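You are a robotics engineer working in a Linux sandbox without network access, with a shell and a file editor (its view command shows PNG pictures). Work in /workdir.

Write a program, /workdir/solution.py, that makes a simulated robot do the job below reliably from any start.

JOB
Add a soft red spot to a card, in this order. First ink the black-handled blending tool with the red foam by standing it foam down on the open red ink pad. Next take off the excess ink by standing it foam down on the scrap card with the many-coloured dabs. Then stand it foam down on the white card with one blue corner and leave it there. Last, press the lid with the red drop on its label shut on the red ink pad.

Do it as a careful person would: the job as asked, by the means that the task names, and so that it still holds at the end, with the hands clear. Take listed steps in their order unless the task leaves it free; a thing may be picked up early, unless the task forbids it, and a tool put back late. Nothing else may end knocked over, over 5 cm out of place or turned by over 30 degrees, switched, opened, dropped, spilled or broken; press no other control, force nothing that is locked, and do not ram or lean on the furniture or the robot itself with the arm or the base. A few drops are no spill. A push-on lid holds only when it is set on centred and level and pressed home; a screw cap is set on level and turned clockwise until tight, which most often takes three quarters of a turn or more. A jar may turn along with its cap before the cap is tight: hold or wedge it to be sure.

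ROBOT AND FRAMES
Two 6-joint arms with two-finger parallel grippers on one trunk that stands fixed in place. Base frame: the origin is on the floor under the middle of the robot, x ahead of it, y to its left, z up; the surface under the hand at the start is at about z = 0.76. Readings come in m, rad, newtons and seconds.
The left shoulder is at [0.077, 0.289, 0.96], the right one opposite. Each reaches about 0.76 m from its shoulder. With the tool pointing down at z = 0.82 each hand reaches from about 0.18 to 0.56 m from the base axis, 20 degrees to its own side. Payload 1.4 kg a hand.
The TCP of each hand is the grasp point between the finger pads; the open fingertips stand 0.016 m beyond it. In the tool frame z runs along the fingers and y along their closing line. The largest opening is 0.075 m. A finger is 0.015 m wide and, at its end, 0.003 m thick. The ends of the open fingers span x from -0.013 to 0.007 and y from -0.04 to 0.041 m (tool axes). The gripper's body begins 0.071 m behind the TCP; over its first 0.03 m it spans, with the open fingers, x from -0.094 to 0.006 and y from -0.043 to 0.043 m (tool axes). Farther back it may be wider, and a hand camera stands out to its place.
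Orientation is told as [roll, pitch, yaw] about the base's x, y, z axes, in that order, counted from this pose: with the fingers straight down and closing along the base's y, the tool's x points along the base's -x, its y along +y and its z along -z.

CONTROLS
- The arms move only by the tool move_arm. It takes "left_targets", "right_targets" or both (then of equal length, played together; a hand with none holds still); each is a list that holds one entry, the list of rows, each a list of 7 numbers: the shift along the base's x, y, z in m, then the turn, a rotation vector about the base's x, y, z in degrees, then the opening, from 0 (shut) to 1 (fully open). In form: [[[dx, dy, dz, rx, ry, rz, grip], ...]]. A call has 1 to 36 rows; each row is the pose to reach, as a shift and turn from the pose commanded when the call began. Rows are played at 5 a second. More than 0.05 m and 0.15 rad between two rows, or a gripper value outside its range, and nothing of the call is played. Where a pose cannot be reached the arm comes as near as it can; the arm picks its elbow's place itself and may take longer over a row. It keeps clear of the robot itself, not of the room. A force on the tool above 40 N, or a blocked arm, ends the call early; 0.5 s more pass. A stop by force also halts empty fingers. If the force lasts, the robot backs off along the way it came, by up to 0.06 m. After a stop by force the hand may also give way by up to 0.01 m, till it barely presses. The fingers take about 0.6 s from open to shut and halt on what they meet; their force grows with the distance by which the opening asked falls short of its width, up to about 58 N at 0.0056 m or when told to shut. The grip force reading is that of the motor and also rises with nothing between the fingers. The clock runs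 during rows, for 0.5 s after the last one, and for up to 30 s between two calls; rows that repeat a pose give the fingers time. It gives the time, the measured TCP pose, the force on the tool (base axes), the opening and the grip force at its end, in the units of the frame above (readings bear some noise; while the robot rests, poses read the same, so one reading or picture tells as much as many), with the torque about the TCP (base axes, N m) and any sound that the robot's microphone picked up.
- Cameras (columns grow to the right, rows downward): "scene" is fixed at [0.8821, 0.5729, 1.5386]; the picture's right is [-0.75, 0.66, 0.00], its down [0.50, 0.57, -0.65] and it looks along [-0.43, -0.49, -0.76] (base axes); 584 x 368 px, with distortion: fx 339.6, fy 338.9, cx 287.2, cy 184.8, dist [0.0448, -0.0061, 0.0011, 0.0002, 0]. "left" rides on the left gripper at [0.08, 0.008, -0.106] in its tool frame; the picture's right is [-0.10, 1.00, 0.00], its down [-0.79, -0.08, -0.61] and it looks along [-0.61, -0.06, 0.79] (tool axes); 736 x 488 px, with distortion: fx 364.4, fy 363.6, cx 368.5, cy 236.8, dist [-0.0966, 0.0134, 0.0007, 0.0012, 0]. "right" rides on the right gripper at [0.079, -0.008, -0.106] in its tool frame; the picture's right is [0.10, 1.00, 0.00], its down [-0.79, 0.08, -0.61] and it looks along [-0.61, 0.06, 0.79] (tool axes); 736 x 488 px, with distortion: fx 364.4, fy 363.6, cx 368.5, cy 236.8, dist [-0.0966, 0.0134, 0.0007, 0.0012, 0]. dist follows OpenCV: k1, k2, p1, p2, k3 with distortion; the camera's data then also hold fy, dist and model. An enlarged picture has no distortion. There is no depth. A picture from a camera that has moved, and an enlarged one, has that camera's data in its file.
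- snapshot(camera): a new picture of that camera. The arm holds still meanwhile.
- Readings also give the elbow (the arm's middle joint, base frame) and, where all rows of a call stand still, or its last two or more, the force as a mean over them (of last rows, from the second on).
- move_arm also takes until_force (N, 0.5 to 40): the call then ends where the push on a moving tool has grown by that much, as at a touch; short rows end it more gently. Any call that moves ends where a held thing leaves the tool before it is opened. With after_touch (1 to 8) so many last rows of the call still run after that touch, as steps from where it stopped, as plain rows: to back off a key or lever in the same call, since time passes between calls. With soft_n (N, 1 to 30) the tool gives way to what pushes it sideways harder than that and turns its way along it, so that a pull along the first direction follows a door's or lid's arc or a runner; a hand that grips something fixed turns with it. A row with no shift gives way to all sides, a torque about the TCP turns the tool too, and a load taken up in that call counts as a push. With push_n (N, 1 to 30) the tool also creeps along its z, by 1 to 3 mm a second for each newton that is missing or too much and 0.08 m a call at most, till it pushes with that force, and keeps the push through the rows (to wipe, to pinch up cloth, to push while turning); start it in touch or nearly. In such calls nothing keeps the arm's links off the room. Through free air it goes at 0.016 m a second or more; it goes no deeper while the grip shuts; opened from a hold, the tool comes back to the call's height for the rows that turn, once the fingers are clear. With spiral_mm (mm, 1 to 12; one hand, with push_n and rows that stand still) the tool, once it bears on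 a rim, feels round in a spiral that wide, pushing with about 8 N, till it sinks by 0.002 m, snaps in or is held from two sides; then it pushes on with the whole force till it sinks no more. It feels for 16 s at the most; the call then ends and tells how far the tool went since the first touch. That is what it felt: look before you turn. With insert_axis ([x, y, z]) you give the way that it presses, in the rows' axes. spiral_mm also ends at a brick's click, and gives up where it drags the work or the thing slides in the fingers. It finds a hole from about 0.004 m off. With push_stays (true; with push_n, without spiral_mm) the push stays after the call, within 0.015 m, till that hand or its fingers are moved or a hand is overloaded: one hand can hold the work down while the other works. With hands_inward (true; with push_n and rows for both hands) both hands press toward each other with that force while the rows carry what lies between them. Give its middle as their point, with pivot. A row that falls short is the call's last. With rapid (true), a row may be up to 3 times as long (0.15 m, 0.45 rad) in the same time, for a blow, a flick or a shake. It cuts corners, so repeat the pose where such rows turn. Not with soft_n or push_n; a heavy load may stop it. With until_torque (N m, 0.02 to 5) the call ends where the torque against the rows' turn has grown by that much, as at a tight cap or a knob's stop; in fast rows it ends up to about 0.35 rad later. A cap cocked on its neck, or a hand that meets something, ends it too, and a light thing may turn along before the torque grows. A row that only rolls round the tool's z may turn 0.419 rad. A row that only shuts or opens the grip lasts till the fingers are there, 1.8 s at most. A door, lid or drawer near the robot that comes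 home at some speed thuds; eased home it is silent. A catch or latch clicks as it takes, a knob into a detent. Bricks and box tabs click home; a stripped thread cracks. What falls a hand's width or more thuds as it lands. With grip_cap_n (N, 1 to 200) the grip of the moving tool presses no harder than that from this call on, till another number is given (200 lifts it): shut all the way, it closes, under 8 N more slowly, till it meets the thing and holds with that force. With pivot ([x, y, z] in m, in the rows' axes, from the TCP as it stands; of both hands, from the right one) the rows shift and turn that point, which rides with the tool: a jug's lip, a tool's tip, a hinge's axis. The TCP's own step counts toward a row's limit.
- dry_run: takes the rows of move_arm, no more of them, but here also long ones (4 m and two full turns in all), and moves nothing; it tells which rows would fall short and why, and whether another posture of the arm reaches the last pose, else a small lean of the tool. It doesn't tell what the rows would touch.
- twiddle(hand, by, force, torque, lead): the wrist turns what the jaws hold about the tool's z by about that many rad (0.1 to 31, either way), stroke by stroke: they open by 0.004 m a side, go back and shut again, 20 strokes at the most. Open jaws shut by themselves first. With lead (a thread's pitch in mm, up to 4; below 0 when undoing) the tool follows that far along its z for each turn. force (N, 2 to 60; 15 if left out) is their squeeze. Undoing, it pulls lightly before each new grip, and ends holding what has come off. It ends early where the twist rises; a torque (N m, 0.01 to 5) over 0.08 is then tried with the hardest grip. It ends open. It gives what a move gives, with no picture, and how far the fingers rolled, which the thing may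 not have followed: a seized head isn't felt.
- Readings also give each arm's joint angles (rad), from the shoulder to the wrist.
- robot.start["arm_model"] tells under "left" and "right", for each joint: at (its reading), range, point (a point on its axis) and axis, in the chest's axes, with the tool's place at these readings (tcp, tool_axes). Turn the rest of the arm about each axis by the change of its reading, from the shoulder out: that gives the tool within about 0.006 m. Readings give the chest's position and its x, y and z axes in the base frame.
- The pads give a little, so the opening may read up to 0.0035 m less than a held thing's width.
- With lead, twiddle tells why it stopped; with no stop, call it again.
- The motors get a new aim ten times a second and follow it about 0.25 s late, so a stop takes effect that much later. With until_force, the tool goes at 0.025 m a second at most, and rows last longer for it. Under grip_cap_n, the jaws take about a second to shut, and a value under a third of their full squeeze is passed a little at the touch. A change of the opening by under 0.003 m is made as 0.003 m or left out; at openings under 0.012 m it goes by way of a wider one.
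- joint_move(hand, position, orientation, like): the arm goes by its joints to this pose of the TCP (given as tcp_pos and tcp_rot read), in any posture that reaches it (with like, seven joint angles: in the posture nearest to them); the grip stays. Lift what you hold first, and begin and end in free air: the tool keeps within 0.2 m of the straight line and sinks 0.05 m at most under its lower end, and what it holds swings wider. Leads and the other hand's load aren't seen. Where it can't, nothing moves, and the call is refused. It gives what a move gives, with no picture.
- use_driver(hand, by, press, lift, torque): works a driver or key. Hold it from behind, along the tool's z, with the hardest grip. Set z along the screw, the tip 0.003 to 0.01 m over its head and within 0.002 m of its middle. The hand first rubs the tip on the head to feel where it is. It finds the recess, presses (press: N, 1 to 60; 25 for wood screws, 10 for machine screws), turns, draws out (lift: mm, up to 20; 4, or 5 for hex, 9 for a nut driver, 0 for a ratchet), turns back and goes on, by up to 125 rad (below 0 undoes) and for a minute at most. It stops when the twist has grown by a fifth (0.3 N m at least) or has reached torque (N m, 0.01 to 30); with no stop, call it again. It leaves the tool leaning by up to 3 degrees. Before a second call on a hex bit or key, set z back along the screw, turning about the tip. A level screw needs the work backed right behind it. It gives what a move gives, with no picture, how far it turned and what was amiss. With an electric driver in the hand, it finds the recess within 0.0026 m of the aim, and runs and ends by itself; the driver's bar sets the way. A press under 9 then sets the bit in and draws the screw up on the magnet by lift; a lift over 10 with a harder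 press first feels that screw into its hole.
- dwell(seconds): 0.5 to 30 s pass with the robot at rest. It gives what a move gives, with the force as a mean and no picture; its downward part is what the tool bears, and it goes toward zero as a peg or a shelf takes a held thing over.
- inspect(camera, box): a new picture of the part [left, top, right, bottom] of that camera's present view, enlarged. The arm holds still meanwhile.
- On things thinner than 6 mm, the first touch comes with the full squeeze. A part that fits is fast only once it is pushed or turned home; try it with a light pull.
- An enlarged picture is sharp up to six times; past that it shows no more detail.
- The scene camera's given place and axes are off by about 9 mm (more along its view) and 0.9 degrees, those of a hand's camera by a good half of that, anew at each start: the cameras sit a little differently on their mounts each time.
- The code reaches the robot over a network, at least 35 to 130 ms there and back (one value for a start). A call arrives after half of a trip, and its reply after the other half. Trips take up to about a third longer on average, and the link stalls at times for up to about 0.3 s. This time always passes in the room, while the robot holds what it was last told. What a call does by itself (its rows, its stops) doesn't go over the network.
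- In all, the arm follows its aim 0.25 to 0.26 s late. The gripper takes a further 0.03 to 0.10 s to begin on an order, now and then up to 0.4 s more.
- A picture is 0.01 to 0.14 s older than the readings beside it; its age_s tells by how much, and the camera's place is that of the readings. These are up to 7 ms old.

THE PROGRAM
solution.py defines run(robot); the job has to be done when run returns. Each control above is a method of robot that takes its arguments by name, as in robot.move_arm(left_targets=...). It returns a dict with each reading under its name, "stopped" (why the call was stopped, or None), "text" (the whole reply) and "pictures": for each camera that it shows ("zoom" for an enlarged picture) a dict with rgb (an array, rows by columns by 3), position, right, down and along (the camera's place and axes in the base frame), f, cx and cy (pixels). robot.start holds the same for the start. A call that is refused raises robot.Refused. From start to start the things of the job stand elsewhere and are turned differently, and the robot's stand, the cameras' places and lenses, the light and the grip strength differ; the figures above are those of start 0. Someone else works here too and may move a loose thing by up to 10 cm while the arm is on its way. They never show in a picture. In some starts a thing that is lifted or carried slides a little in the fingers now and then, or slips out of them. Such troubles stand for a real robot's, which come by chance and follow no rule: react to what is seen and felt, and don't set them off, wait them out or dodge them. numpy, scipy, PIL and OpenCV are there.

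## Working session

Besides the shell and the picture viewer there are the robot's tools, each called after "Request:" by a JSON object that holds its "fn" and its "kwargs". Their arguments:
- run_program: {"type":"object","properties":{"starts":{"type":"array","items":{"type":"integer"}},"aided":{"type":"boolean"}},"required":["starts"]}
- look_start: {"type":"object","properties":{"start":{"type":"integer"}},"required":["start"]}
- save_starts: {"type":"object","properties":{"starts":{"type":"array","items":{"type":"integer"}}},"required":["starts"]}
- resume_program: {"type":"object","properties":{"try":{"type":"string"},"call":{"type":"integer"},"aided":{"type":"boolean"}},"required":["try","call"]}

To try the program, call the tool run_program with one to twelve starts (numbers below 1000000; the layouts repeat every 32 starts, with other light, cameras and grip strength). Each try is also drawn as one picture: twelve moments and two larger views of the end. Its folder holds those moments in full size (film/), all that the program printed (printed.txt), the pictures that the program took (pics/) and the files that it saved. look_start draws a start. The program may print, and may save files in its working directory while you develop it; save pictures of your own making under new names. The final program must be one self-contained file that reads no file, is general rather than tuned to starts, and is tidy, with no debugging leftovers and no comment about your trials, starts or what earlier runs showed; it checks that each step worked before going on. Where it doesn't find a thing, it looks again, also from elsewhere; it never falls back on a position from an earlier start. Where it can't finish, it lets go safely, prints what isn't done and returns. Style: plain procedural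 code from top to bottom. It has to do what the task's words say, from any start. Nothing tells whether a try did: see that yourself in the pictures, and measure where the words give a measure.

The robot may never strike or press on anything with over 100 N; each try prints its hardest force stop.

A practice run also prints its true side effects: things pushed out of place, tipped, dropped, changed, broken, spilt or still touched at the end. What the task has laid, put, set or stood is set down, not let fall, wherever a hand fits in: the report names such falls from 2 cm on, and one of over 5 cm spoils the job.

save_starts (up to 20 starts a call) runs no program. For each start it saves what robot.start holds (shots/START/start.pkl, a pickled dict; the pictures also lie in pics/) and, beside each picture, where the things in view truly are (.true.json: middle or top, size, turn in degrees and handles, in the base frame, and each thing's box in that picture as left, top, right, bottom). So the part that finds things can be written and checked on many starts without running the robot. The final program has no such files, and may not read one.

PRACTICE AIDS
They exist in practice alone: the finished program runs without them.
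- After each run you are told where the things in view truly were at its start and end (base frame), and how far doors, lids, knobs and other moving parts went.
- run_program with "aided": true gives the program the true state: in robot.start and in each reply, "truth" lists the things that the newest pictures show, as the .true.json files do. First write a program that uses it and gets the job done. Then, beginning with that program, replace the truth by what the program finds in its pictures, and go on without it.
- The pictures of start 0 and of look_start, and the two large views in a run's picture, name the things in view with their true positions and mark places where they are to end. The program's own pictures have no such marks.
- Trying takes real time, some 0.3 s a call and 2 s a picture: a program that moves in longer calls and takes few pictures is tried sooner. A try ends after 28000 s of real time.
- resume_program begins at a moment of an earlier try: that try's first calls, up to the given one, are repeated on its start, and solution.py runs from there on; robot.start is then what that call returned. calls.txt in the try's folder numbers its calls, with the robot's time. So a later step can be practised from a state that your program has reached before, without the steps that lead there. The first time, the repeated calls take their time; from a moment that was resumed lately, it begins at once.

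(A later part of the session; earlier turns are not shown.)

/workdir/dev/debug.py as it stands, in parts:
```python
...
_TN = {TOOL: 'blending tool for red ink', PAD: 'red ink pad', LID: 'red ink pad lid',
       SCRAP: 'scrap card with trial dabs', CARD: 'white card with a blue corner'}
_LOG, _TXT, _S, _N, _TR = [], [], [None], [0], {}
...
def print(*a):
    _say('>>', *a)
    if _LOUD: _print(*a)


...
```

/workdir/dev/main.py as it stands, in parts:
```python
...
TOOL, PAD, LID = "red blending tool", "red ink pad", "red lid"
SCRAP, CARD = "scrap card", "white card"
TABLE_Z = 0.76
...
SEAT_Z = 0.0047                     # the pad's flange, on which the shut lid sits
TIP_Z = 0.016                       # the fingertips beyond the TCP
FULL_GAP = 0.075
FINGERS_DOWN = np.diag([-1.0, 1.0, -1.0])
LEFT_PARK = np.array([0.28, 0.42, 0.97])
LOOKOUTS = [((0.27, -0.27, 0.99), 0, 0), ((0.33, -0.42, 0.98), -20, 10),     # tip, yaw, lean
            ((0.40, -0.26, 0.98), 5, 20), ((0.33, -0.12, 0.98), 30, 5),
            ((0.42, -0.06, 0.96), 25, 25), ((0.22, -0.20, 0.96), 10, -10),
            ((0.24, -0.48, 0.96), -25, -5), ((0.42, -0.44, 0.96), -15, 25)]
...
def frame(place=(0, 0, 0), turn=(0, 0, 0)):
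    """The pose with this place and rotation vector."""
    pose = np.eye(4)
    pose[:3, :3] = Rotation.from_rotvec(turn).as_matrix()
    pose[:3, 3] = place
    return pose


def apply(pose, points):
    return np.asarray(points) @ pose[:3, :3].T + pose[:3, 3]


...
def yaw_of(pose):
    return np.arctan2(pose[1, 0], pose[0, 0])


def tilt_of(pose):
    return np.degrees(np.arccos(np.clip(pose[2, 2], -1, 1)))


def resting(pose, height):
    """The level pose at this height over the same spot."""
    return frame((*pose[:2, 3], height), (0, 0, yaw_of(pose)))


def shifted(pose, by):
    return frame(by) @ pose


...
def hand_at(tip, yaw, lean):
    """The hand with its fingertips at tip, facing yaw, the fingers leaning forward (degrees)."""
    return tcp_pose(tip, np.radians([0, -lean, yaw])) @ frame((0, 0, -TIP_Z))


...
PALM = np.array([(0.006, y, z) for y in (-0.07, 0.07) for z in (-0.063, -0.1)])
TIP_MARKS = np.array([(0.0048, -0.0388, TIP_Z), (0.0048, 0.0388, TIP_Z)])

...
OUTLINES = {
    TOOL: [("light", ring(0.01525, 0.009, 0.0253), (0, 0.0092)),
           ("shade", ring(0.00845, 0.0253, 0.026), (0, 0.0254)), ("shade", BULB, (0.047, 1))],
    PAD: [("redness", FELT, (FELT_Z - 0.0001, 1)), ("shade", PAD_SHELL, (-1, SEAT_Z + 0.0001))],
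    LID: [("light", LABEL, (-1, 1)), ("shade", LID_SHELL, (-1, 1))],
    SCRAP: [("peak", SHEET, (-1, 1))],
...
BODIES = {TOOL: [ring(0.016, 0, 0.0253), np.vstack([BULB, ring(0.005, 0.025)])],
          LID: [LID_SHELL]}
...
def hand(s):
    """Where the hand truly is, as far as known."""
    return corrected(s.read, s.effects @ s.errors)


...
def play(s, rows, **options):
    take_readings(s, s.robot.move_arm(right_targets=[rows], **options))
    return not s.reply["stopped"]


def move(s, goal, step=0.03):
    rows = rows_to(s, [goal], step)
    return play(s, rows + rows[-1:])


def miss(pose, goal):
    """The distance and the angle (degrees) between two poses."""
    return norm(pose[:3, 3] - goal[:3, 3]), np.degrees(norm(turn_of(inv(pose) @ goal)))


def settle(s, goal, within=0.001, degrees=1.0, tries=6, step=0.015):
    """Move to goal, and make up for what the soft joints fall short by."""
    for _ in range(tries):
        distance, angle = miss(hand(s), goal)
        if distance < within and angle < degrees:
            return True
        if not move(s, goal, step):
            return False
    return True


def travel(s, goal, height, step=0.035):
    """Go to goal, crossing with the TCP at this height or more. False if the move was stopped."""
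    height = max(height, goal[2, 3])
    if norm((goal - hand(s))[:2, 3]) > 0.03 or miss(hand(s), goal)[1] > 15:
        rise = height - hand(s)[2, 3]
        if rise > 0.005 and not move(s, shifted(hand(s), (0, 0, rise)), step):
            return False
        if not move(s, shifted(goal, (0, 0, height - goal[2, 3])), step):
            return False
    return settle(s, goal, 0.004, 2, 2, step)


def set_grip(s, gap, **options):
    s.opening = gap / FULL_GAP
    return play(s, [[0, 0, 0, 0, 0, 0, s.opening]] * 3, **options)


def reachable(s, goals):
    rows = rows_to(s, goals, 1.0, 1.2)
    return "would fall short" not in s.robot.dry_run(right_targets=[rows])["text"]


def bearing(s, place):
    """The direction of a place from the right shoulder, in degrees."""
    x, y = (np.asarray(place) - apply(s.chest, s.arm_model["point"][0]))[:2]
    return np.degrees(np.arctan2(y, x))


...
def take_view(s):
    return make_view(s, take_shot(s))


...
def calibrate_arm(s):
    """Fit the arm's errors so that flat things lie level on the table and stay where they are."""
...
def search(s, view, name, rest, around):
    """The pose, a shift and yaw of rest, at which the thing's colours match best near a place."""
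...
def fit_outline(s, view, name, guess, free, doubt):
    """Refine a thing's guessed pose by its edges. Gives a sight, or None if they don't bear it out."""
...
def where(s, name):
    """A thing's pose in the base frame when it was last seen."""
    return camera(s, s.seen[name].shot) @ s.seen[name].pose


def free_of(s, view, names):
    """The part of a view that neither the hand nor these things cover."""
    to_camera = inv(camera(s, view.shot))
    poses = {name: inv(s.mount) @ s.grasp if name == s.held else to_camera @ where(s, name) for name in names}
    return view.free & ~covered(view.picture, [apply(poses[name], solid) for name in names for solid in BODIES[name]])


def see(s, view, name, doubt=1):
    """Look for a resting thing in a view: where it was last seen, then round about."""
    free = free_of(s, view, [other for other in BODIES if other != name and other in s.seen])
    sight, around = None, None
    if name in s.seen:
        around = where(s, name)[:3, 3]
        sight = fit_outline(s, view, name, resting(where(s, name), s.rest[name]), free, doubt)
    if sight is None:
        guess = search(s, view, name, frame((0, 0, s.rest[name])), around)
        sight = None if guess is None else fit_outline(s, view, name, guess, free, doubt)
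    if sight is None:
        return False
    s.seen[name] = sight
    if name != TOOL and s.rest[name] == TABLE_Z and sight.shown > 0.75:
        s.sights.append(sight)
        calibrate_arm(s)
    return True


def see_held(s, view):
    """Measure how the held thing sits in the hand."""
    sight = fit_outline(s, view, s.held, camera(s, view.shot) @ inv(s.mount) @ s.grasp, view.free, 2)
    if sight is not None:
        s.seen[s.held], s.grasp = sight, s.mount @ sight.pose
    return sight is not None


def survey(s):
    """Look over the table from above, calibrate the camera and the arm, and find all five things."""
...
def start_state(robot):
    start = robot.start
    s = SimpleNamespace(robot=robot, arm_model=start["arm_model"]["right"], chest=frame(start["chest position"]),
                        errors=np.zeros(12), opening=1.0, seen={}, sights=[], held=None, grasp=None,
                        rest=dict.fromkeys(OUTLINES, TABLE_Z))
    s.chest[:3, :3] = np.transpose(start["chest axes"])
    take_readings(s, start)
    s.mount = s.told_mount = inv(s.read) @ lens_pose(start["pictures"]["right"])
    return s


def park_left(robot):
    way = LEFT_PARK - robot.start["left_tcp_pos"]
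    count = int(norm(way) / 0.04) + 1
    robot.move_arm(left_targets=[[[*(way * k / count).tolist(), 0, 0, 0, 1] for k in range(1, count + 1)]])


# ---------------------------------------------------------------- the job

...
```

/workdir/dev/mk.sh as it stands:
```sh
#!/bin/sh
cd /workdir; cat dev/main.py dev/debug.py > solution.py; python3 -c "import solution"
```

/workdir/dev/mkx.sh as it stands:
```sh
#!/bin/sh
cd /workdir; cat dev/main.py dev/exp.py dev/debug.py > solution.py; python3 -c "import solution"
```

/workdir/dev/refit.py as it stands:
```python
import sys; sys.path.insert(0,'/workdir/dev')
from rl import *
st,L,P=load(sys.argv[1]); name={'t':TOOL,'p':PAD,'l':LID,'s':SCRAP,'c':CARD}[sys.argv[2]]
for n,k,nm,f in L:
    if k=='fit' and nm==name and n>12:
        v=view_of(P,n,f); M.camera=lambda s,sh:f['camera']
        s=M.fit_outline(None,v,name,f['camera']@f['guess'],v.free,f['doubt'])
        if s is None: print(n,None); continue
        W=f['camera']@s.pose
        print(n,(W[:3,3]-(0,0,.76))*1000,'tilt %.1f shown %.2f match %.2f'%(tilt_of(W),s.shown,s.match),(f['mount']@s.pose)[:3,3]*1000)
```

```bash
cd /workdir
python3 - <<'E'
p='dev/main.py'; t=open(p).read()
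t=t.replace("TIP_Z = 0.016                       # the fingertips beyond the TCP","TIP_Z = 0.019                       # where the fingertips touch, beyond the TCP\nCLEAR_Z = TABLE_Z + 0.135           # the TCP when the empty hand crosses the table\nCARRY_Z = TABLE_Z + 0.038           # the underside of a carried thing")
t=t.replace("TIP_MARKS = np.array([(0.0048, -0.0388, TIP_Z), (0.0048, 0.0388, TIP_Z)])","TIP_MARKS = np.array([(0.0048, -0.0388, 0.016), (0.0048, 0.0388, 0.016)])")
t=t.replace('''FINGERS_DOWN =''','''OPEN_GAP = {TOOL: 0.052, LID: FULL_GAP}
HELD_GAP = {TOOL: (0.026, 0.034), LID: (0.058, 0.071)}
GRIP_HEIGHT = {TOOL: 0.009, LID: 0.0025}                # the fingertips over a thing's underside
LEANS = {TOOL: (20, 25, 15, 30, 10, 35, 5, 0, 40), LID: (0, 10, 20, 30, -10)}
FINGERS_DOWN =''')
a=t.index("def travel("); b=t.index("def set_grip(")
t=t[:a]+'''def rise(s):
    """Lift the empty hand clear of all that stands on the table."""
    for _ in range(3):
        if hand(s)[2, 3] < CLEAR_Z - 0.012:
            move(s, shifted(hand(s), (0, 0, CLEAR_Z - hand(s)[2, 3])), 0.02)


def travel(s, goal):
    """Take the empty hand to goal, or over it, above all that stands on the table."""
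    rise(s)
    return move(s, shifted(goal, (0, 0, max(0, CLEAR_Z - goal[2, 3]))), 0.035)


'''+t[b:]
a=t.index("def see("); b=t.index("def see_held(")
t=t[:a]+'''def see(s, view, name, doubt=1):
    """Look for a thing in a view: where it was last seen, then round about."""
    free = free_of(s, view, [other for other in BODIES if other != name and other in s.seen])
    sight, around = None, None
    if name in s.seen:
        last = where(s, name) if name in s.handled else resting(where(s, name), TABLE_Z)
        sight, around = fit_outline(s, view, name, last, free, doubt), last[:3, 3]
    for height in (0, FELT_Z) if name in s.handled else (0,):
        guess = None if sight else search(s, view, name, frame((0, 0, TABLE_Z + height)), around)
        if guess is not None:
            sight = fit_outline(s, view, name, guess, free, 4 if name in s.handled else doubt)
    if sight is None:
        return False
    s.seen[name] = sight
    if name != TOOL and name not in s.handled and sight.shown > 0.75:
        s.sights.append(sight)
        calibrate_arm(s)
    return True


'''+t[b:]
t=t.replace("held=None, grasp=None,\n                        rest=dict.fromkeys(OUTLINES, TABLE_Z))","held=None, grasp=None,\n                        handled=set())")
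a=t.index("# ---------------------------------------------------------------- the job")
t=t[:a]+'''# ---------------------------------------------------------------- handling

def place_of(s, name):
    return where(s, name)[:3, 3]


def find(s, name):
    """Look for a thing from above, from the lookout nearest to its last place onward."""
    last = place_of(s, name)
    set_grip(s, FULL_GAP)
    for tip, yaw, lean in sorted(LOOKOUTS, key=lambda lookout: norm(lookout[0] - last)):
        travel(s, hand_at(tip, yaw, lean))
        if see(s, take_view(s), name):
            return
    raise RuntimeError("not found: " + name)


def seat_on(s, name, target):
    """The pose in which the tool or the lid rests on the target."""
    height = 0.0005 if target != PAD else FELT_Z if name == TOOL else SEAT_Z
    return resting(where(s, target), place_of(s, target)[2] + height)


def heading(s, name, pose):
    """The yaw of a hand on this thing: away from the shoulder, but along the lid's long side."""
    ahead = bearing(s, pose[:3, 3])
    return ahead if name == TOOL else ahead + (np.degrees(yaw_of(pose)) - ahead + 90) % 180 - 90


def grip_on(s, name, pose, lean):
    """The hand that grips the tool by its wooden disc, or the lid across its rim."""
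    level_grip = hand_at(pose[:3, 3] + (0, 0, GRIP_HEIGHT[name]), heading(s, name, pose), lean)
    return pose @ inv(resting(pose, pose[2, 3])) @ level_grip


def holding_at(s, pose, height):
    """The hand that holds its load level at this height over pose."""
    grip = inv(s.grasp)
    yaw = np.radians(heading(s, s.held, pose)) - np.arctan2(-grip[0, 1], grip[1, 1])
    if s.held == LID:
        yaw = yaw_of(pose) + np.pi * np.round((yaw - yaw_of(pose)) / np.pi)
    return frame((*pose[:2, 3], height), (0, 0, yaw)) @ grip


def choose_lean(s, name, target):
    """A lean of the hand with which the arm reaches both the thing and its seat on the target."""
    poses = (where(s, name), seat_on(s, name, target))
    for lean in LEANS[name]:
        if reachable(s, [shifted(grip_on(s, name, pose, lean), (0.008, 0, up))
                         for pose in poses for up in (0.04, 0)]):
            return lean
    raise RuntimeError(f"the arm can't take the {name} to the {target}")


def holds(s, view):
    low, high = HELD_GAP[s.held]
    return low < s.gap < high and see_held(s, view)


def pick(s, name, target):
    """Go down to a thing, looking again on the way, and grip it. False if it isn't in the hand."""
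    lean = choose_lean(s, name, target)
    set_grip(s, OPEN_GAP[name])
    travel(s, grip_on(s, name, where(s, name), lean))
    for up, within in ((0.09, 0.005), (0.03, 0.002), (0, 0.0012)):
        before = where(s, name)
        if not settle(s, shifted(grip_on(s, name, before, lean), (0, 0, up)), within, 1.5, 5):
            return False
        if not see(s, take_view(s), name) or miss(where(s, name), before)[0] > 0.006 + up / 10:
            return False
    set_grip(s, 0, grip_cap_n=22)
    s.held, s.grasp = name, inv(hand(s)) @ where(s, name)
    s.handled.add(name)
    return holds(s, take_view(s))


def glance_at(s, target):
    """Carry the load to spots by the target until the target shows. False if it doesn't."""
    spots = [(0, 0), (0.08, 0)] if s.held == TOOL else []
    spots += [(0, 0.085), (0, -0.085), (0.09, 0.085), (0.09, -0.085), (-0.08, 0.085), (-0.08, -0.085)]
    over = holding_at(s, seat_on(s, s.held, target), CARRY_Z)
    sideways = over[:3, 1] * (1, 1, 0)
    goals = [shifted(over, back * np.cross(sideways, (0, 0, -1)) + side * sideways) for back, side in spots]
    if s.held == LID:
        goals[:2] = sorted(goals[:2], key=lambda goal: miss(goal, hand(s))[0])
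        goals = [goal for goal in goals if norm((goal[:3, 3] - place_of(s, TOOL))[:2]) > 0.11]
    for goal in goals:
        if not move(s, goal, 0.018):
            return False
        view = take_view(s)
        if not holds(s, view):
            return False
        if see(s, view, target):
            return True
    return False


def set_on(s, target):
    """Lift the load, carry it low to the target and lower it onto its seat. It stays in the hand."""
    name = s.held
    if not settle(s, holding_at(s, where(s, name), CARRY_Z), 0.012, 5, 2) or not holds(s, take_view(s)):
        return False
    if not glance_at(s, target):
        return False
    seat = seat_on(s, name, target)
    if not settle(s, holding_at(s, seat, CARRY_Z), 0.01, 3, 2, 0.018):
        return False
    for up, within in ((0.018, 0.0015), (0.006, 0.0012)) if name == LID else ((0.012, 0.003),):
        if not holds(s, take_view(s)) or not settle(s, holding_at(s, seat, seat[2, 3] + up), within, 1, 4, 0.008):
            return False
    if not holds(s, take_view(s)):
        return False
    move(s, holding_at(s, seat, seat[2, 3] - 0.002), 0.003)
    return holds(s, take_view(s)) and miss(where(s, name), seat)[0] < 0.006


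def let_go(s):
    """Open the fingers and lift the hand clear."""
    if s.held:
        set_grip(s, OPEN_GAP[s.held])
        s.held = None
    rise(s)


def press(s):
    """Push straight down, then ease off. True if a snap was heard."""
    still = [[0, 0, 0, 0, 0, 0, s.opening]] * 15
    play(s, still, push_n=30, insert_axis=[0, 0, -1])
    snapped = "snap" in str(s.reply.get("heard"))
    play(s, still, push_n=1, insert_axis=[0, 0, -1])
    return snapped


# ---------------------------------------------------------------- the job

def tool_stands_on(s, target):
    view = take_view(s)
    if not (see(s, view, TOOL) and see(s, view, target)):
        return False
    foot = inv(seat_on(s, TOOL, target)) @ where(s, TOOL)
    room = (0.018, 0.008, 0.006) if target == PAD else (0.025, 0.025, 0.008)
    return tilt_of(foot) < 8 and all(np.abs(foot[:3, 3]) < room)


def stand_tool_on(s, target):
    for _ in range(6):
        placed = pick(s, TOOL, target) and set_on(s, target)
        let_go(s)
        if placed and tool_stands_on(s, target):
            return
        print("again")
        find(s, target)
        find(s, TOOL)
    raise RuntimeError("the tool doesn't stand on the " + target)


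def shut_pad(s):
    for _ in range(6):
        find(s, PAD)
        snapped = pick(s, LID, PAD) and set_on(s, PAD) and press(s)
        let_go(s)
        if snapped and see(s, take_view(s), LID):
            return
        print("again")
        find(s, LID)
    raise RuntimeError("the lid isn't shut")


def run(robot):
    s = start_state(robot)
    park_left(robot)
    survey(s)
    for target in (PAD, SCRAP, CARD):
        stand_tool_on(s, target)
    shut_pad(s)
'''
open(p,'w').write(t)
E
dev/mk.sh
cat > dev/lg.sh <<'E'
#!/bin/sh
# dev/lg.sh RUN from to : compact log
awk -v a=${2:-0} -v b=${3:-9999} '$1>=a && $1<=b || $1!~/^[0-9]+$/' /workdir/runs/$1/log.txt | grep -v 'snapshot$' | sed 's/stand_tool_on\///; s/shut_pad\///; s/\/move//; s/   */ /g; s/\[ /[/g; s/shown/sh/; s/match/m/; s/red blending //; s/red ink //; s/red //; s/; the commanded.*//' | cut -c1-190
E
chmod +x dev/lg.sh
```

```text
(no output)
```

Request:
{"fn": "run_program", "kwargs": {"starts": [0,3], "aided": true}}

```text
start 0: the program ran to its end; ended at 197 s after 184 calls; force stops 0; side effects: none; picture: runs/008_start0/film.png
truly, at the start (base frame, m): blending tool for red ink middle [0.443, -0.254, 0.802], turned -87.0 degrees; red ink pad middle [0.318, -0.173, 0.768], turned -20.0 degrees; scrap card with trial dabs middle [0.5, -0.41, 0.761], its own corners [[0.423, -0.366, 0.76], [0.438, -0.473, 0.76], [0.577, -0.454, 0.76], [0.562, -0.347, 0.76]], 100% lying open; white card with a blue corner middle [0.589, -0.174, 0.761], its own corners [[0.519, -0.119, 0.76], [0.519, -0.227, 0.76], [0.659, -0.228, 0.76], [0.659, -0.12, 0.76]], 100% lying open; red foam pad middle [0.443, -0.254, 0.763], turned -87.0 degrees; red ink pad lid middle [0.42, -0.01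, 0.767], turned -90.0 degrees; blending tool for blue ink middle [0.603, -0.256, 0.773], turned -84.0 degrees; blue foam pad middle [0.641, -0.251, 0.779], turned -84.0 degrees; blue ink pad middle [0.595, -0.042, 0.768], turned -59.0 degrees; cream card middle [0.57, 0.315, 0.761], its own corners [[0.502, 0.371, 0.76], [0.498, 0.263, 0.76], [0.638, 0.258, 0.76], [0.642, 0.366, 0.76]], 100% lying open; blue ink pad lid middle [0.684, 0.001, 0.767], turned -64.0 degrees
truly, at the end (base frame, m): blending tool for red ink middle [0.591, -0.173, 0.803], turned -83.0 degrees; red ink pad middle [0.317, -0.173, 0.768], turned -19.0 degrees; scrap card with trial dabs middle [0.5, -0.41, 0.761], its own corners [[0.424, -0.366, 0.76], [0.439, -0.473, 0.76], [0.577, -0.454, 0.76], [0.562, -0.347, 0.76]], 100% lying open; white card with a blue corner middle [0.589, -0.174, 0.76], its own corners [[0.52, -0.119, 0.76], [0.519, -0.227, 0.76], [0.659, -0.228, 0.76], [0.659, -0.12, 0.76]], 100% lying open; red ink pad lid middle [0.317, -0.173, 0.772], turned 161.0 degrees; red foam pad middle [0.591, -0.173, 0.764], turned -83.0 degrees; blending tool for blue ink middle [0.603, -0.256, 0.773], turned -84.0 degrees; blue ink pad middle [0.595, -0.042, 0.768], turned -59.0 degrees; blue foam pad middle [0.641, -0.251, 0.779], turned -84.0 degrees; cream card middle [0.57, 0.315, 0.761], its own corners [[0.502, 0.371, 0.76], [0.498, 0.263, 0.76], [0.638, 0.258, 0.76], [0.642, 0.366, 0.76]], 100% lying open; stamping platform lid middle [0.578, 0.53, 0.773], turned to -0.5 degrees (shut 0.0, open 171.0); stamping platform middle [0.581, 0.53, 0.769], turned -90.0 degrees; blue ink pad lid middle [0.684, 0.001, 0.767], turned -64.0 degrees
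truly, parts that move: stamping platform lid turns from 0 (shut) to 171 (open) degrees: -0.5 at the start, -0.5 to -0.5 on the way, -0.5 at the end; rubber roller turns from 0 (shut) to 360 (open) degrees: 1.8 at the start, 1.8 to 1.8 on the way, 1.8 at the end; heat tool switch turns from -12 (shut) to 12 (open) degrees: -12 at the start, -12 to -12 on the way, -12 at the end

start 3: the program ran to its end; ended at 265 s after 239 calls; force stops 0; side effects: none; picture: runs/008_start3/film.png
truly, at the start (base frame, m): blending tool for red ink middle [0.4, -0.319, 0.802], turned 118.0 degrees; red ink pad middle [0.446, -0.186, 0.768], turned 162.0 degrees; scrap card with trial dabs middle [0.5, -0.46, 0.761], its own corners [[0.423, -0.416, 0.76], [0.438, -0.523, 0.76], [0.577, -0.504, 0.76], [0.562, -0.397, 0.76]], 100% lying open; white card with a blue corner middle [0.589, -0.224, 0.761], its own corners [[0.519, -0.169, 0.76], [0.519, -0.277, 0.76], [0.659, -0.278, 0.76], [0.659, -0.17, 0.76]], 100% lying open; red foam pad middle [0.4, -0.319, 0.763], turned 118.0 degrees; red ink pad lid middle [0.42, -0.06, 0.767], turned -90.0 degrees; blending tool for blue ink middle [0.603, -0.306, 0.773], turned -84.0 degrees; blue ink pad middle [0.595, -0.092, 0.768], turned -59.0 degrees; blue foam pad middle [0.641, -0.301, 0.779], turned -84.0 degrees; blue ink pad lid middle [0.684, -0.049, 0.767], turned -64.0 degrees; cream card middle [0.57, 0.265, 0.761], its own corners [[0.502, 0.321, 0.76], [0.498, 0.213, 0.76], [0.638, 0.208, 0.76], [0.642, 0.316, 0.76]], 100% lying open
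truly, at the end (base frame, m): blending tool for red ink middle [0.592, -0.223, 0.803], turned 128.0 degrees; red ink pad middle [0.445, -0.188, 0.768], turned 164.0 degrees; scrap card with trial dabs middle [0.499, -0.459, 0.761], its own corners [[0.422, -0.416, 0.76], [0.437, -0.523, 0.76], [0.576, -0.503, 0.76], [0.56, -0.396, 0.76]], 100% lying open; white card with a blue corner middle [0.589, -0.223, 0.76], its own corners [[0.519, -0.169, 0.76], [0.519, -0.277, 0.76], [0.659, -0.277, 0.76], [0.659, -0.169, 0.76]], 100% lying open; red ink pad lid middle [0.445, -0.188, 0.772], turned 164.0 degrees; red foam pad middle [0.592, -0.223, 0.764], turned 128.0 degrees; blue ink pad middle [0.595, -0.092, 0.768], turned -59.0 degrees; blending tool for blue ink middle [0.603, -0.306, 0.773], turned -84.0 degrees; blue foam pad middle [0.641, -0.301, 0.779], turned -84.0 degrees; blue ink pad lid middle [0.684, -0.049, 0.767], turned -64.0 degrees; stamping platform lid middle [0.578, 0.48, 0.773], turned to -0.5 degrees (shut 0.0, open 171.0); stamping platform middle [0.581, 0.48, 0.769], turned -90.0 degrees; teal ink pad lid middle [0.8, -0.24, 0.772], turned -87.0 degrees; teal ink pad middle [0.8, -0.24, 0.768], turned -87.0 degrees; yellow ink pad lid middle [0.804, -0.118, 0.772], turned -97.0 degrees; yellow ink pad middle [0.804, -0.118, 0.768], turned -97.0 degrees
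truly, parts that move: stamping platform lid turns from 0 (shut) to 171 (open) degrees: -0.5 at the start, -0.5 to -0.5 on the way, -0.5 at the end; rubber roller turns from 0 (shut) to 360 (open) degrees: 1.8 at the start, 1.8 to 1.8 on the way, 1.8 at the end; heat tool switch turns from -12 (shut) to 12 (open) degrees: -12 at the start, -12 to -12 on the way, -12 at the end
```

```bash
cd /workdir && for s in 0 3; do grep -n -E '>>|stopped|heard|push_n' runs/008_start$s/log.txt | sed 's/   */ /g' | cut -c1-200; echo; done; dev/lg.sh 008_start0 112 190
```

```text
165:110 shut_pad/set_on/glance_at/move t116 tip [382.7 -42.3 39.2] d [-73. -83.7 9.7] F [-3. -4. -0.] gap 44.1 0N stopped in row 8 (right hand): the held thing left the tool; the commanded pose is now
168:112 >> again
200:137 shut_pad/set_on/settle/move t144 tip [386.4 -35.9 31.2] d [-0.1 0.1 38.3] F [ 2. 2. -1.] gap 54.1 0N stopped in row 4 (right hand): the held thing left the tool; the commanded pose is now the 
203:139 >> again
257:180 shut_pad/press t190 tip [ 315.9 -172. -2.6] d [0 0 0] F [-4. -3. 29.] gap 68.8 21N {'push_n': 30, 'insert_axis': [0, 0, -1]} heard=snap
258:181 shut_pad/press t194 tip [ 316.4 -171.9 -0.5] d [0 0 0] F [ 3. -0. 6.] gap 68.6 20N {'push_n': 1, 'insert_axis': [0, 0, -1]} 

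119: 69 >> again
211:138 >> again
279:190 >> again
337:234 shut_pad/press t256 tip [ 450.5 -185. -2.9] d [0 0 0] F [-4. -1. 25.] gap 68.8 23N {'push_n': 30, 'insert_axis': [0, 0, -1]} heard=snap
338:235 shut_pad/press t260 tip [ 450.2 -185. -0.3] d [0 0 0] F [4. 0. 7.] gap 68.8 22N {'push_n': 1, 'insert_axis': [0, 0, -1]} 

112 let_go/rise t119 tip [381.4 -44.3 109.7] d [0. 0. 76.7] F [-0. -2. -3.] gap 75.0 0N 
112 >> again
113 find/set_grip t120 tip [381.5 -44.2 109.8] d [0 0 0] F [-1. -0. -2.] gap 75.0 0N 
114 find/travel t122 tip [421.5 -56.1 204.4] d [30.6 -19.5 88.5] F [4. 4. 3.] gap 75.0 0N 
115 no fit lid [417.1 -6.5 28.3]
116 find/travel t124 tip [333.4 -119.3 219.5] d [-85.8 -61. 17.6] F [1. 2. 1.] gap 75.0 0N 
117 no fit lid [417.1 -6.5 28.3]
117 lid [392.2 -33.1 0.2] yaw -125.2 tilt 0.5 sh 1.00 m 0.99 | true [391. -40. 7.] y-125.0 t0
118 find/set_grip t125 tip [333.4 -119.3 219.5] d [0 0 0] F [2. 2. 1.] gap 75.0 0N 
119 find/travel t127 tip [218.8 -201.1 205.2] d [-108.7 -79.3 -19.7] F [2. 1. 1.] gap 75.0 0N 
120 pad [316.6 -169.7 -2.4] yaw 159.6 tilt 0.5 sh 1.00 m 1.00 | true [318. -173. 8.] y-20.0 t0
122 pick/set_grip t128 tip [219. -201.1 205.5] d [0 0 0] F [3. 1. 1.] gap 75.0 0N 
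123 pick/travel t130 tip [390.9 -34.2 117.6] d [170.6 167.7 -89.2] F [-5. -3. -0.] gap 75.0 0N 
124 pick/settle t132 tip [392.7 -31.4 96.2] d [1.4 1.3 -24.6] F [1. -0. 2.] gap 75.0 0N 
125 lid [389.2 -32.8 -0.4] yaw -124.9 tilt 0.9 sh 1.00 m 0.90 | true [391. -40. 7.] y-125.0 t0
126 pick/settle t134 tip [387.1 -33.6 29.8] d [-4.3 -1.1 -64.2] F [-3. -3. 0.] gap 75.0 0N 
127 pick/settle t135 tip [387.7 -34.2 30.3] d [2.1 0.7 2.3] F [-2. -2. -0.] gap 75.0 0N 
128 pick/settle t136 tip [390.8 -31.8 32.1] d [1.5 1.3 1.8] F [-2. -2. 1.] gap 75.0 0N 
129 lid [389. -33.6 -0.4] yaw -125.0 tilt 0.7 sh 1.00 m 0.99 | true [391. -40. 7.] y-125.0 t0
130 pick/settle t137 tip [389.8 -32.1 5.6] d [-3. -2.1 -29.9] F [4. 3. 0.] gap 75.0 0N 
131 pick/settle t138 tip [388.3 -34.5 0.9] d [-0.7 -1.4 -3.4] F [1. 1. 2.] gap 75.0 0N 
132 pick/settle t139 tip [387.8 -34.4 -0.1] d [0.7 0.9 1.2] F [-3. -4. 1.] gap 75.0 0N 
133 pick/settle t140 tip [389.4 -33.6 2.2] d [1.1 0.8 2.2] F [-4. -4. 1.] gap 75.0 0N 
134 lid [389.4 -34.8 -0.4] yaw -125.2 tilt 0.5 sh 1.00 m 0.94 | true [391. -40. 7.] y-125.0 t0
135 pick/set_grip t142 tip [389.4 -33.6 2.2] d [0 0 0] F [-6. -5. 0.] gap 68.1 17N {'grip_cap_n': 22} 
136 lid [389.4 -34.7 -0.3] yaw -125.3 tilt 0.4 sh 0.92 m 0.97 inhand [2.1 0.1 21.7] | true [391. -39. 7.] y-125.0 t0
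137 set_on/settle t144 tip [386.4 -35.9 31.2] d [-0.1 0.1 38.3] F [2. 2. -1.] gap 54.1 0N stopped in row 4 (right hand): the held thing left the tool
138 let_go/set_grip t146 tip [387.2 -35.4 29.9] d [0 0 0] F [2. 3. 0.] gap 75.0 0N 
139 let_go/rise t147 tip [383.6 -39. 109.3] d [0. 0. 86.1] F [1. 0. -2.] gap 75.0 0N 
139 >> again
140 find/set_grip t148 tip [383.7 -39. 109.4] d [0 0 0] F [0. -0. -3.] gap 75.0 0N 
141 find/travel t150 tip [420.9 -55.5 200.9] d [28.2 -24.9 88.8] F [0. 0. -1.] gap 75.0 0N 
142 no fit lid [389.4 -34.7 -0.3]
143 find/travel t152 tip [332.4 -119.2 221.7] d [-85.5 -61.4 20.9] F [1. 0. -1.] gap 75.0 0N 
144 lid [392.1 -35.8 0.1] yaw -126.8 tilt 0.5 sh 1.00 m 0.99 | true [390. -43. 7.] y-127.0 t0
145 find/set_grip t153 tip [332.4 -119.2 221.7] d [0 0 0] F [2. 1. -1.] gap 75.0 0N 
146 find/travel t155 tip [219.9 -200.5 204.9] d [-107.6 -79.3 -21.9] F [2. 2. 0.] gap 75.0 0N 
147 pad [316.9 -170.1 -2.1] yaw 159.6 tilt 0.6 sh 1.00 m 1.00 | true [318. -173. 8.] y-20.0 t0
149 pick/set_grip t156 tip [220. -200.5 205. ] d [0 0 0] F [3. 2. 1.] gap 75.0 0N 
150 pick/travel t159 tip [389.3 -37. 120.5] d [169.3 164.4 -88.7] F [-6. -5. -2.] gap 75.0 0N 
151 pick/settle t160 tip [393.5 -34.1 94.4] d [2.8 1.3 -27.7] F [0. 0. 2.] gap 75.0 0N 
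152 lid [388.7 -36.1 -0.5] yaw -126.5 tilt 0.9 sh 1.00 m 0.90 | true [390. -43. 7.] y-127.0 t0
153 pick/settle t162 tip [389.1 -36.7 30.8] d [-5.4 -1.8 -62.5] F [-2. -2. 2.] gap 75.0 0N 
154 lid [388. -36.4 -0.6] yaw -126.4 tilt 0.7 sh 1.00 m 0.98 | true [390. -43. 7.] y-127.0 t0
155 pick/settle t163 tip [387. -34.7 2. ] d [-2.4 0.3 -28.8] F [0. 1. 1.] gap 75.0 0N 
156 pick/settle t164 tip [387.1 -35.9 1.2] d [1.1 -1.7 -0.1] F [-0. -1. 1.] gap 75.0 0N 
157 pick/settle t165 tip [387.5 -36.7 0.6] d [1. -0.5 0.7] F [-0. -1. 2.] gap 75.0 0N 
158 pick/settle t166 tip [387.1 -36.6 0.7] d [0.5 0.3 1.3] F [-2. -2. 0.] gap 75.0 0N 
159 pick/settle t167 tip [387.1 -37.6 0.8] d [0.9 0.1 1.2] F [-3. -3. 0.] gap 75.0 0N 
160 lid [389.1 -38.3 -0.4] yaw -126.9 tilt 0.5 sh 1.00 m 0.91 | true [390. -43. 7.] y-127.0 t0
161 pick/set_grip t169 tip [387.7 -37.3 0.5] d [0 0 0] F [-2. 1. 3.] gap 68.1 18N {'grip_cap_n': 22} 
162 lid [388.6 -37.2 -0.7] yaw -126.6 tilt 0.5 sh 0.91 m 0.97 inhand [0.2 0.1 20.5] | true [390. -42. 7.] y-127.0 t0
163 set_on/settle t171 tip [387.2 -39.1 34.2] d [-0.1 0.1 38.7] F [8. 6. -1.] gap 68.1 17N 
164 lid [387.9 -39. 32.5] yaw -126.7 tilt 0.5 sh 0.91 m 0.98 inhand [0.1 0.1 20.6] | true [389. -44. 40.] y-127.0 t1
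165 set_on/glance_at t175 tip [343.3 -91.1 40.5] d [-41.2 -51.7 5.5] F [-2. -2. -1.] gap 68.1 17N 
166 lid [343.2 -91.6 39.3] yaw 160.0 tilt 0.6 sh 0.91 m 0.99 inhand [0.1 0.1 20.5] | true [344. -93. 47.] y160.0 t1
166 pad [317.6 -171.7 -2.5] yaw 160.3 tilt 1.2 sh 0.84 m 0.98 | true [318. -173. 8.] y-20.0 t0
167 set_on/settle t177 tip [318.3 -170.6 42. ] d [-26.2 -80.7 -1.9] F [3. 2. -2.] gap 68.1 17N 
168 lid [318.2 -170.3 40.5] yaw 159.6 tilt 0.4 sh 0.91 m 0.96 inhand [-0. 0.1 20.6] | true [318. -171. 48.] y160.0 t1
169 set_on/settle t178 tip [319.9 -171.2 28.3] d [-1.4 -2.2 -18.9] F [-0. 1. 2.] gap 68.1 17N 
170 set_on/settle t179 tip [313.8 -173.8 21.3] d [-2.9 -1.3 -5. ] F [-3. -1. -0.] gap 68.1 17N 
171 set_on/settle t180 tip [316.2 -172.7 22.5] d [2.6 1.1 1.9] F [-4. -1. 0.] gap 68.1 18N 
172 lid [316.4 -172.4 20.6] yaw 160.5 tilt 0.3 sh 0.91 m 0.98 inhand [-0.1 0.1 20.7] | true [317. -173. 28.] y160.0 t0
173 set_on/settle t182 tip [318.6 -171.3 12.4] d [0.2 -0.1 -11. ] F [2. 1. 1.] gap 68.1 17N 
174 set_on/settle t183 tip [318.6 -171.5 12.2] d [-2. -1.2 -1. ] F [-0. -0. 2.] gap 68.1 17N 
175 set_on/settle t184 tip [314.6 -173.7 10.3] d [-2. -1.1 -0.8] F [3. 2. -1.] gap 68.1 17N 
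176 set_on/settle t185 tip [314.3 -173.4 10.2] d [1.9 1.1 1. ] F [-1. -0. -1.] gap 68.1 18N 
177 lid [313.9 -173.1 9.1] yaw 160.1 tilt 0.6 sh 0.91 m 0.97 inhand [-0.1 0.1 20.7] | true [316. -174. 16.] y160.0 t0
178 set_on t187 tip [316.3 -172.7 7.3] d [2.6 0.5 -7.4] F [-2. -0. 3.] gap 68.1 18N 
179 lid [316.2 -172.5 5.7] yaw 160.2 tilt 0.3 sh 0.91 m 0.98 inhand [-0.1 0.1 20.7] | true [317. -174. 13.] y160.0 t0
180 press t190 tip [315.9 -172. -2.6] d [0 0 0] F [-4. -3. 29.] gap 68.8 21N {'push_n': 30, 'insert_axis': [0, 0, -1]} heard=snap
181 press t194 tip [316.4 -171.9 -0.5] d [0 0 0] F [3. -0. 6.] gap 68.6 20N {'push_n': 1, 'insert_axis': [0, 0, -1]} 
182 let_go/set_grip t195 tip [317.5 -169.9 -0.1] d [0 0 0] F [2. 0. 6.] gap 74.9 0N 
183 let_go/rise t197 tip [314.6 -171.5 104.1] d [0. 0. 116.1] F [-0. -1. -3.] gap 75.0 0N 
184 lid [316.2 -171.3 4.8] yaw 161.0 tilt 1.0 sh 1.00 m 0.97 | true [317. -173. 12.] y161.0 t0
```

```bash
cd /workdir && dev/lg.sh 008_start3 52 76; echo ...; dev/lg.sh 008_start3 128 146; echo ...; dev/lg.sh 008_start3 176 196
```

```text
 52 tool [455.6 -181.7 19.5] yaw 14.8 tilt 0.6 sh 0.64 m 0.91 inhand [3.9 -0.1 24.4] | true [453. -184. 58.] y138.0 t0
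 53 set_on/settle t56 tip [450.6 -183. 32.7] d [0.1 0.2 18.5] F [0. -0. -2.] gap 30.0 20N 
 54 set_on/settle t57 tip [457.7 -180.9 46.3] d [6.3 1.8 11.5] F [-2. -1. -2.] gap 30.0 19N 
 55 tool [455.7 -181.7 40.7] yaw 15.6 tilt 1.0 sh 0.63 m 0.95 inhand [4. -0.1 23.7] | true [454. -185. 78.] y138.0 t0
 56 set_on/glance_at t61 tip [506.8 -458.4 53.8] d [42.3 -275.2 -2.6] F [-6. 2. 1.] gap 30.0 20N 
 57 tool [504.7 -457.1 47.9] yaw -22.0 tilt 2.1 sh 0.63 m 1.00 inhand [4. -0.1 23.7] | true [501. -456. 85.] y101.0 t1
 57 scrap card [505.3 -460.9 3.3] yaw 8.2 tilt 0.2 sh 0.56 m 1.00 | true [500. -460. 1.] yNone tNone
 58 set_on/settle t63 tip [507.8 -462.7 43.5] d [1.2 -4.3 -9.7] F [-3. 2. 1.] gap 30.0 20N 
 59 tool [505.1 -461.3 37.8] yaw -22.5 tilt 0.7 sh 0.63 m 0.99 inhand [4. -0.1 23.6] | true [503. -461. 74.] y101.0 t1
 60 set_on/settle t64 tip [510.6 -463.8 25.4] d [0.4 0.2 -22. ] F [-3. 2. 2.] gap 30.0 19N 
 61 set_on/settle t65 tip [505.5 -461.4 17.8] d [-3. 2.2 -4.1] F [1. -0. -0.] gap 30.0 20N 
 62 set_on/settle t66 tip [506.4 -461.1 18.3] d [2. -0.1 3.5] F [2. -0. 0.] gap 30.0 20N 
 63 set_on/settle t68 tip [506.4 -461.5 18.6] d [1.1 -0.5 3. ] F [2. -2. -1.] gap 30.0 20N 
 64 tool [504.1 -460.4 13.2] yaw -22.1 tilt 0.2 sh 0.63 m 0.99 inhand [4. -0.1 23.5] | true [501. -461. 49.] y101.0 t2
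 65 set_on t69 tip [511.8 -463.4 17.4] d [1.2 -0.4 -11.4] F [0. 0. 1.] gap 30.0 20N 
 66 tool [509.3 -462. 11.9] yaw -22.1 tilt 1.1 sh 0.63 m 0.98 inhand [4.1 -0.1 23.3] | true [506. -463. 49.] y101.0 t1
 67 let_go/set_grip t71 tip [512.1 -463.9 16.9] d [0 0 0] F [-0. -0. 2.] gap 52.1 0N 
 68 let_go/rise t73 tip [506.3 -461.3 101.7] d [0. 0. 100.1] F [-1. 1. -2.] gap 52.1 0N 
 69 let_go/rise t74 tip [506.6 -461.2 116.7] d [0. 0. 15.1] F [2. 0. -2.] gap 52.1 0N 
 69 >> again
 70 find/set_grip t76 tip [506.7 -461.3 117. ] d [0 0 0] F [2. 0. -2.] gap 74.9 0N 
 71 find/travel t77 tip [426.2 -441.6 207.5] d [-89.2 21.6 82.1] F [4. 0. 1.] gap 74.9 0N 
 72 scrap card [502.5 -459.3 2.9] yaw 8.4 tilt 0.2 sh 0.58 m 1.00 | true [500. -460. 0.] yNone tNone
 73 find/set_grip t79 tip [426.1 -441.6 207.4] d [0 0 0] F [3. -2. 2.] gap 74.9 0N 
 74 find/travel t80 tip [416.3 -438.8 198.6] d [-5.9 1.4 -7.2] F [3. -0. 0.] gap 74.9 0N 
 75 tool [506.2 -461.6 6.7] yaw -9.8 tilt 1.3 sh 1.00 m 0.92 | true [505. -462. 43.] y101.0 t1
...
128 tool [593.3 -217.1 37.8] yaw 17.1 tilt 0.7 sh 0.66 m 0.89 inhand [2.7 -0. 25.4] | true [593. -221. 74.] y130.0 t2
129 set_on/settle t136 tip [594.4 -217.7 26.7] d [-0.9 -1.4 -21.2] F [1. 0. 2.] gap 30.0 21N 
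130 set_on/settle t137 tip [590.4 -219.1 15.8] d [-1.3 -0.9 -3.1] F [3. 0. 0.] gap 30.0 20N 
131 set_on/settle t138 tip [591. -219.5 17.4] d [2.6 0.5 7.8] F [-2. -0. -1.] gap 30.0 20N 
132 set_on/settle t139 tip [595.5 -218.4 25.5] d [2. 0.9 6.2] F [6. 1. -0.] gap 30.0 20N 
133 tool [595.1 -218.2 18.8] yaw 17.4 tilt 0.9 sh 0.66 m 0.96 inhand [2.8 -0. 25.2] | true [593. -221. 54.] y130.0 t1
134 set_on t142 tip [595.5 -218.1 21.6] d [-2. -0.4 -16.1] F [0. -1. 1.] gap 30.0 20N 
135 tool [595.1 -218.2 15.2] yaw 17.4 tilt 1.0 sh 0.65 m 0.96 inhand [2.8 -0. 25. ] | true [593. -221. 50.] y130.0 t1
136 let_go/set_grip t143 tip [596.3 -218.2 21.5] d [0 0 0] F [1. 1. 1.] gap 52.1 0N 
137 let_go/rise t145 tip [592.6 -218.5 104.6] d [0. 0. 95.7] F [-6. -1. -2.] gap 52.1 0N 
138 let_go/rise t146 tip [594.8 -218. 126.6] d [0. 0. 12.4] F [-12. -2. -2.] gap 52.1 0N 
138 >> again
139 find/set_grip t149 tip [594.6 -218.6 127.3] d [0 0 0] F [-0. -0. 0.] gap 74.9 0N 
140 find/travel t151 tip [401.8 -256.5 213.3] d [-194.7 -41. 92.7] F [3. 0. 1.] gap 74.9 0N 
141 white card [589.7 -222.3 1.8] yaw 0.1 tilt 0.9 sh 0.93 m 0.99 | true [589. -224. 0.] yNone tNone
142 find/set_grip t152 tip [401.7 -256.6 213.2] d [0 0 0] F [3. 0. 2.] gap 74.9 0N 
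143 find/travel t154 tip [395.5 -261.7 214.9] d [-1.7 -3.3 6.8] F [0. 0. -2.] gap 74.9 0N 
144 tool [586.7 -221.5 10. ] yaw 11.0 tilt 2.0 sh 1.00 m 0.90 | true [593. -221. 43.] y129.0 t0
146 pick/set_grip t156 tip [395.2 -261.8 215.8] d [0 0 0] F [0. 1. -2.] gap 51.7 0N 
...
176 let_go/rise t188 tip [591.3 -222.3 101.5] d [0. 0. 104.8] F [-1. 0. -2.] gap 52.1 0N 
177 let_go/rise t189 tip [592.4 -221.9 128.7] d [0. 0. 15.4] F [-8. -1. -1.] gap 52.1 0N 
178 tool [593. -220.9 6.6] yaw 13.6 tilt 0.3 sh 1.00 m 0.95 | true [592. -223. 43.] y128.0 t0
178 white card [591.3 -220.6 4. ] yaw 0.2 tilt 1.0 sh 0.50 m 0.99 | true [589. -223. 0.] yNone tNone
179 find/set_grip t191 tip [592.3 -221.7 129.9] d [0 0 0] F [0. 1. 0.] gap 74.9 0N 
180 find/travel t194 tip [419.4 -63.5 186.8] d [-173.4 159.1 69.4] F [3. 2. 2.] gap 74.9 0N 
181 no fit pad [449.5 -181.6 0. ]
182 find/travel t196 tip [401. -256.9 221.6] d [-19.5 -193.6 33.5] F [2. 1. 0.] gap 74.9 0N 
183 pad [447.9 -183.1 0.4] yaw 162.7 tilt 0.3 sh 0.84 m 0.99 | true [446. -186. 8.] y162.0 t0
185 pick/set_grip t198 tip [401.1 -256.9 221.5] d [0 0 0] F [1. -0. 0.] gap 74.9 0N 
186 pick/travel t201 tip [424.6 -56.2 121.6] d [30.4 200.9 -104.2] F [3. 2. 2.] gap 74.9 0N 
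187 pick/settle t203 tip [425.2 -56.7 83.3] d [0.1 -0.1 -41.8] F [-1. -0. 1.] gap 74.9 0N 
188 lid [418.8 -55.3 3.1] yaw -89.5 tilt 0.9 sh 1.00 m 0.93 | true [420. -60. 7.] y-90.0 t0
189 let_go/rise t204 tip [419.8 -60.1 102.3] d [0. 0. 34.] F [-1. -1. -2.] gap 74.9 0N 
190 let_go/rise t205 tip [420.5 -59.6 114.4] d [0. 0. 13.7] F [0. -1. -2.] gap 74.9 0N 
190 >> again
191 find/set_grip t206 tip [420.5 -59.6 114.5] d [0 0 0] F [0. 0. -2.] gap 74.9 0N 
192 find/travel t210 tip [423.4 -60.6 205.2] d [-7.6 -4.5 83.7] F [6. 2. 1.] gap 74.9 0N 
193 no fit lid [418. -54.4 0. ]
194 find/travel t212 tip [330.9 -116.7 220.6] d [-87.4 -57.8 16.3] F [4. 3. 2.] gap 74.9 0N 
195 lid [419.7 -56.3 -1.1] yaw -89.6 tilt 0.5 sh 1.00 m 0.96 | true [420. -60. 7.] y-90.0 t0
196 find/set_grip t213 tip [330.9 -116.8 220.7] d [0 0 0] F [3. 2. 2.] gap 74.9 0N 
```

```bash
cd /workdir && python3 - <<'E'
p='dev/main.py'; t=open(p).read()
a=t.index("def settle("); b=t.index("def rise(")
t=t[:a]+'''def settle(s, goal, step=0.018):
    """Move to goal, and once or twice more for what the soft joints fall short by."""
    for _ in range(3):
        distance, angle = miss(hand(s), goal)
        if (distance > 0.008 or angle > 3) and not move(s, goal, step):
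            return False
    return True


def lower(s, goal, stride):
    """Go down to goal in strides that each make up for the error sideways. False if blocked."""
    for _ in range(20):
        above = hand(s)[2, 3] - goal[2, 3]
        if above < 0.001 + stride / 10:
            return True
        if not move(s, shifted(goal, (0, 0, max(0, above - stride))), 0.01) or s.reply["right_ft_force"][2] > 10:
            break
    return False


def push(s, force):
    """Creep straight down, or back up, until the hand pushes with this force."""
    return play(s, [[0, 0, 0, 0, 0, 0, s.opening]] * 15, push_n=force, insert_axis=[0, 0, -1])


'''+t[b:]
a=t.index("def find(s"); b=t.index("def seat_on(")
t=t[:a]+'''def find(s, name):
    """Look for a thing from above, beginning at the lookout that best shows its last place."""
    def off_centre(lookout):
        x, y, z = apply(inv(lookout @ s.mount), place_of(s, name))
        return np.hypot(x / 2, y + 0.3 * z)

    set_grip(s, FULL_GAP)
    for lookout in sorted((hand_at(*lookout) for lookout in LOOKOUTS), key=off_centre):
        travel(s, lookout)
        if see(s, take_view(s), name):
            return
    raise RuntimeError("not found: " + name)


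'''+t[b:]
a=t.index("def pick(s"); b=t.index("def glance_at(")
t=t[:a]+'''def hover(s, name, goal_for):
    """Go to goal_for(the thing's pose) and look, until the thing is seen where it was expected."""
    for _ in range(3):
        before = where(s, name)
        if not (travel(s, goal_for(before)) and settle(s, goal_for(before)) and see(s, take_view(s), name)):
            return False
        if miss(where(s, name), before)[0] < 0.015:
            return True
    return False


def pick(s, name, target):
    """Go down to a thing, looking again on the way, and grip it. False if it isn't in the hand."""
    lean = choose_lean(s, name, target)
    set_grip(s, OPEN_GAP[name])
    if not hover(s, name, lambda pose: shifted(grip_on(s, name, pose, lean), (0, 0, 0.1))):
        return False
    for up, stride in ((0.03, 0.025), (0, 0.008)):
        before = where(s, name)
        if not lower(s, shifted(grip_on(s, name, before, lean), (0, 0, up)), stride):
            return False
        if not see(s, take_view(s), name) or miss(where(s, name), before)[0] > 0.008:
            return False
    set_grip(s, 0, grip_cap_n=22)
    s.held, s.grasp = name, inv(hand(s)) @ where(s, name)
    s.handled.add(name)
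    return holds(s, take_view(s))


'''+t[b:]
a=t.index("def set_on(s"); b=t.index("def let_go(")
t=t[:a]+'''def set_on(s, target):
    """Lift the load, carry it low to the target and set it on its seat. It stays in the hand."""
    name = s.held
    if not (settle(s, holding_at(s, where(s, name), CARRY_Z)) and holds(s, take_view(s)) and glance_at(s, target)):
        return False
    seat = seat_on(s, name, target)
    if not (settle(s, holding_at(s, seat, CARRY_Z)) and holds(s, take_view(s))):
        return False
    lower(s, holding_at(s, seat, seat[2, 3] + 0.004), 0.005 if name == LID else 0.01)
    return push(s, 2) and holds(s, take_view(s)) and miss(where(s, name), seat)[0] < 0.01


'''+t[b:]
a=t.index("def press(s"); b=t.index("# ---------------------------------------------------------------- the job")
t=t[:a]+'''def press_lid(s):
    """Press the middle of the lid with the fingertips. True if it snaps shut."""
    lean = np.degrees(np.arcsin(hand(s)[2, 0])) * -1
    set_grip(s, 0.02)
    lid = where(s, LID)
    touch = hand_at(lid[:3, 3] + (0, 0, 0.014), heading(s, LID, lid), lean)
    lower(s, shifted(touch, (0, 0, 0.03)), 0.03)
    lower(s, shifted(touch, (0, 0, 0.004)), 0.01)
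    push(s, 30)
    snapped = "snap" in str(s.reply.get("heard"))
    push(s, 1)
    rise(s)
    set_grip(s, FULL_GAP)
    return snapped


'''+t[b:]
t=t.replace('''        snapped = pick(s, LID, PAD) and set_on(s, PAD) and press(s)
        let_go(s)
        if snapped and see(s, take_view(s), LID):
            return''','''        placed = pick(s, LID, PAD) and set_on(s, PAD)
        let_go(s)
        if placed and see(s, take_view(s), LID) and press_lid(s):
            return''')
t=t.replace("room = (0.018, 0.008, 0.006) if target == PAD else (0.025, 0.025, 0.008)","room = (0.018, 0.008, 0.01) if target == PAD else (0.025, 0.025, 0.012)")
t=t.replace("GRIP_HEIGHT = {TOOL: 0.009,","GRIP_HEIGHT = {TOOL: 0.007,")
open(p,'w').write(t)
E
cat > dev/exp.py <<'E'

_seat = seat_on
_OFF = [np.eye(4)]
def seat_on(s, name, target):
    return _seat(s, name, target) @ _OFF[0]

def run(robot):
    s = start_state(robot)
    park_left(robot)
    survey(s)
    x = place_of(s, PAD)[0]
    mode = 0 if x < 0.37 else 1 if x < 0.432 else 2
    for k in (8, 6, 4.5, 3, 2, 0):
        _OFF[0] = [frame((0, k / 1000, 0)), frame((k / 1000, 0, 0)), frame(turn=(0, 0, np.radians(k * 1.5)))][mode]
        print("offset", mode, k)
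        find(s, PAD) if k == 8 else None
        placed = pick(s, LID, PAD) and set_on(s, PAD)
        let_go(s)
        print("placed", placed, _TR[_TN[LID]], _TR[_TN[PAD]])
        if see(s, take_view(s), LID) and placed and press_lid(s):
            see(s, take_view(s), LID)
            print("snapped", _TR[_TN[LID]], _TR[_TN[PAD]])
            return
        find(s, LID)
E
dev/mkx.sh
```

```text
(no output)
```

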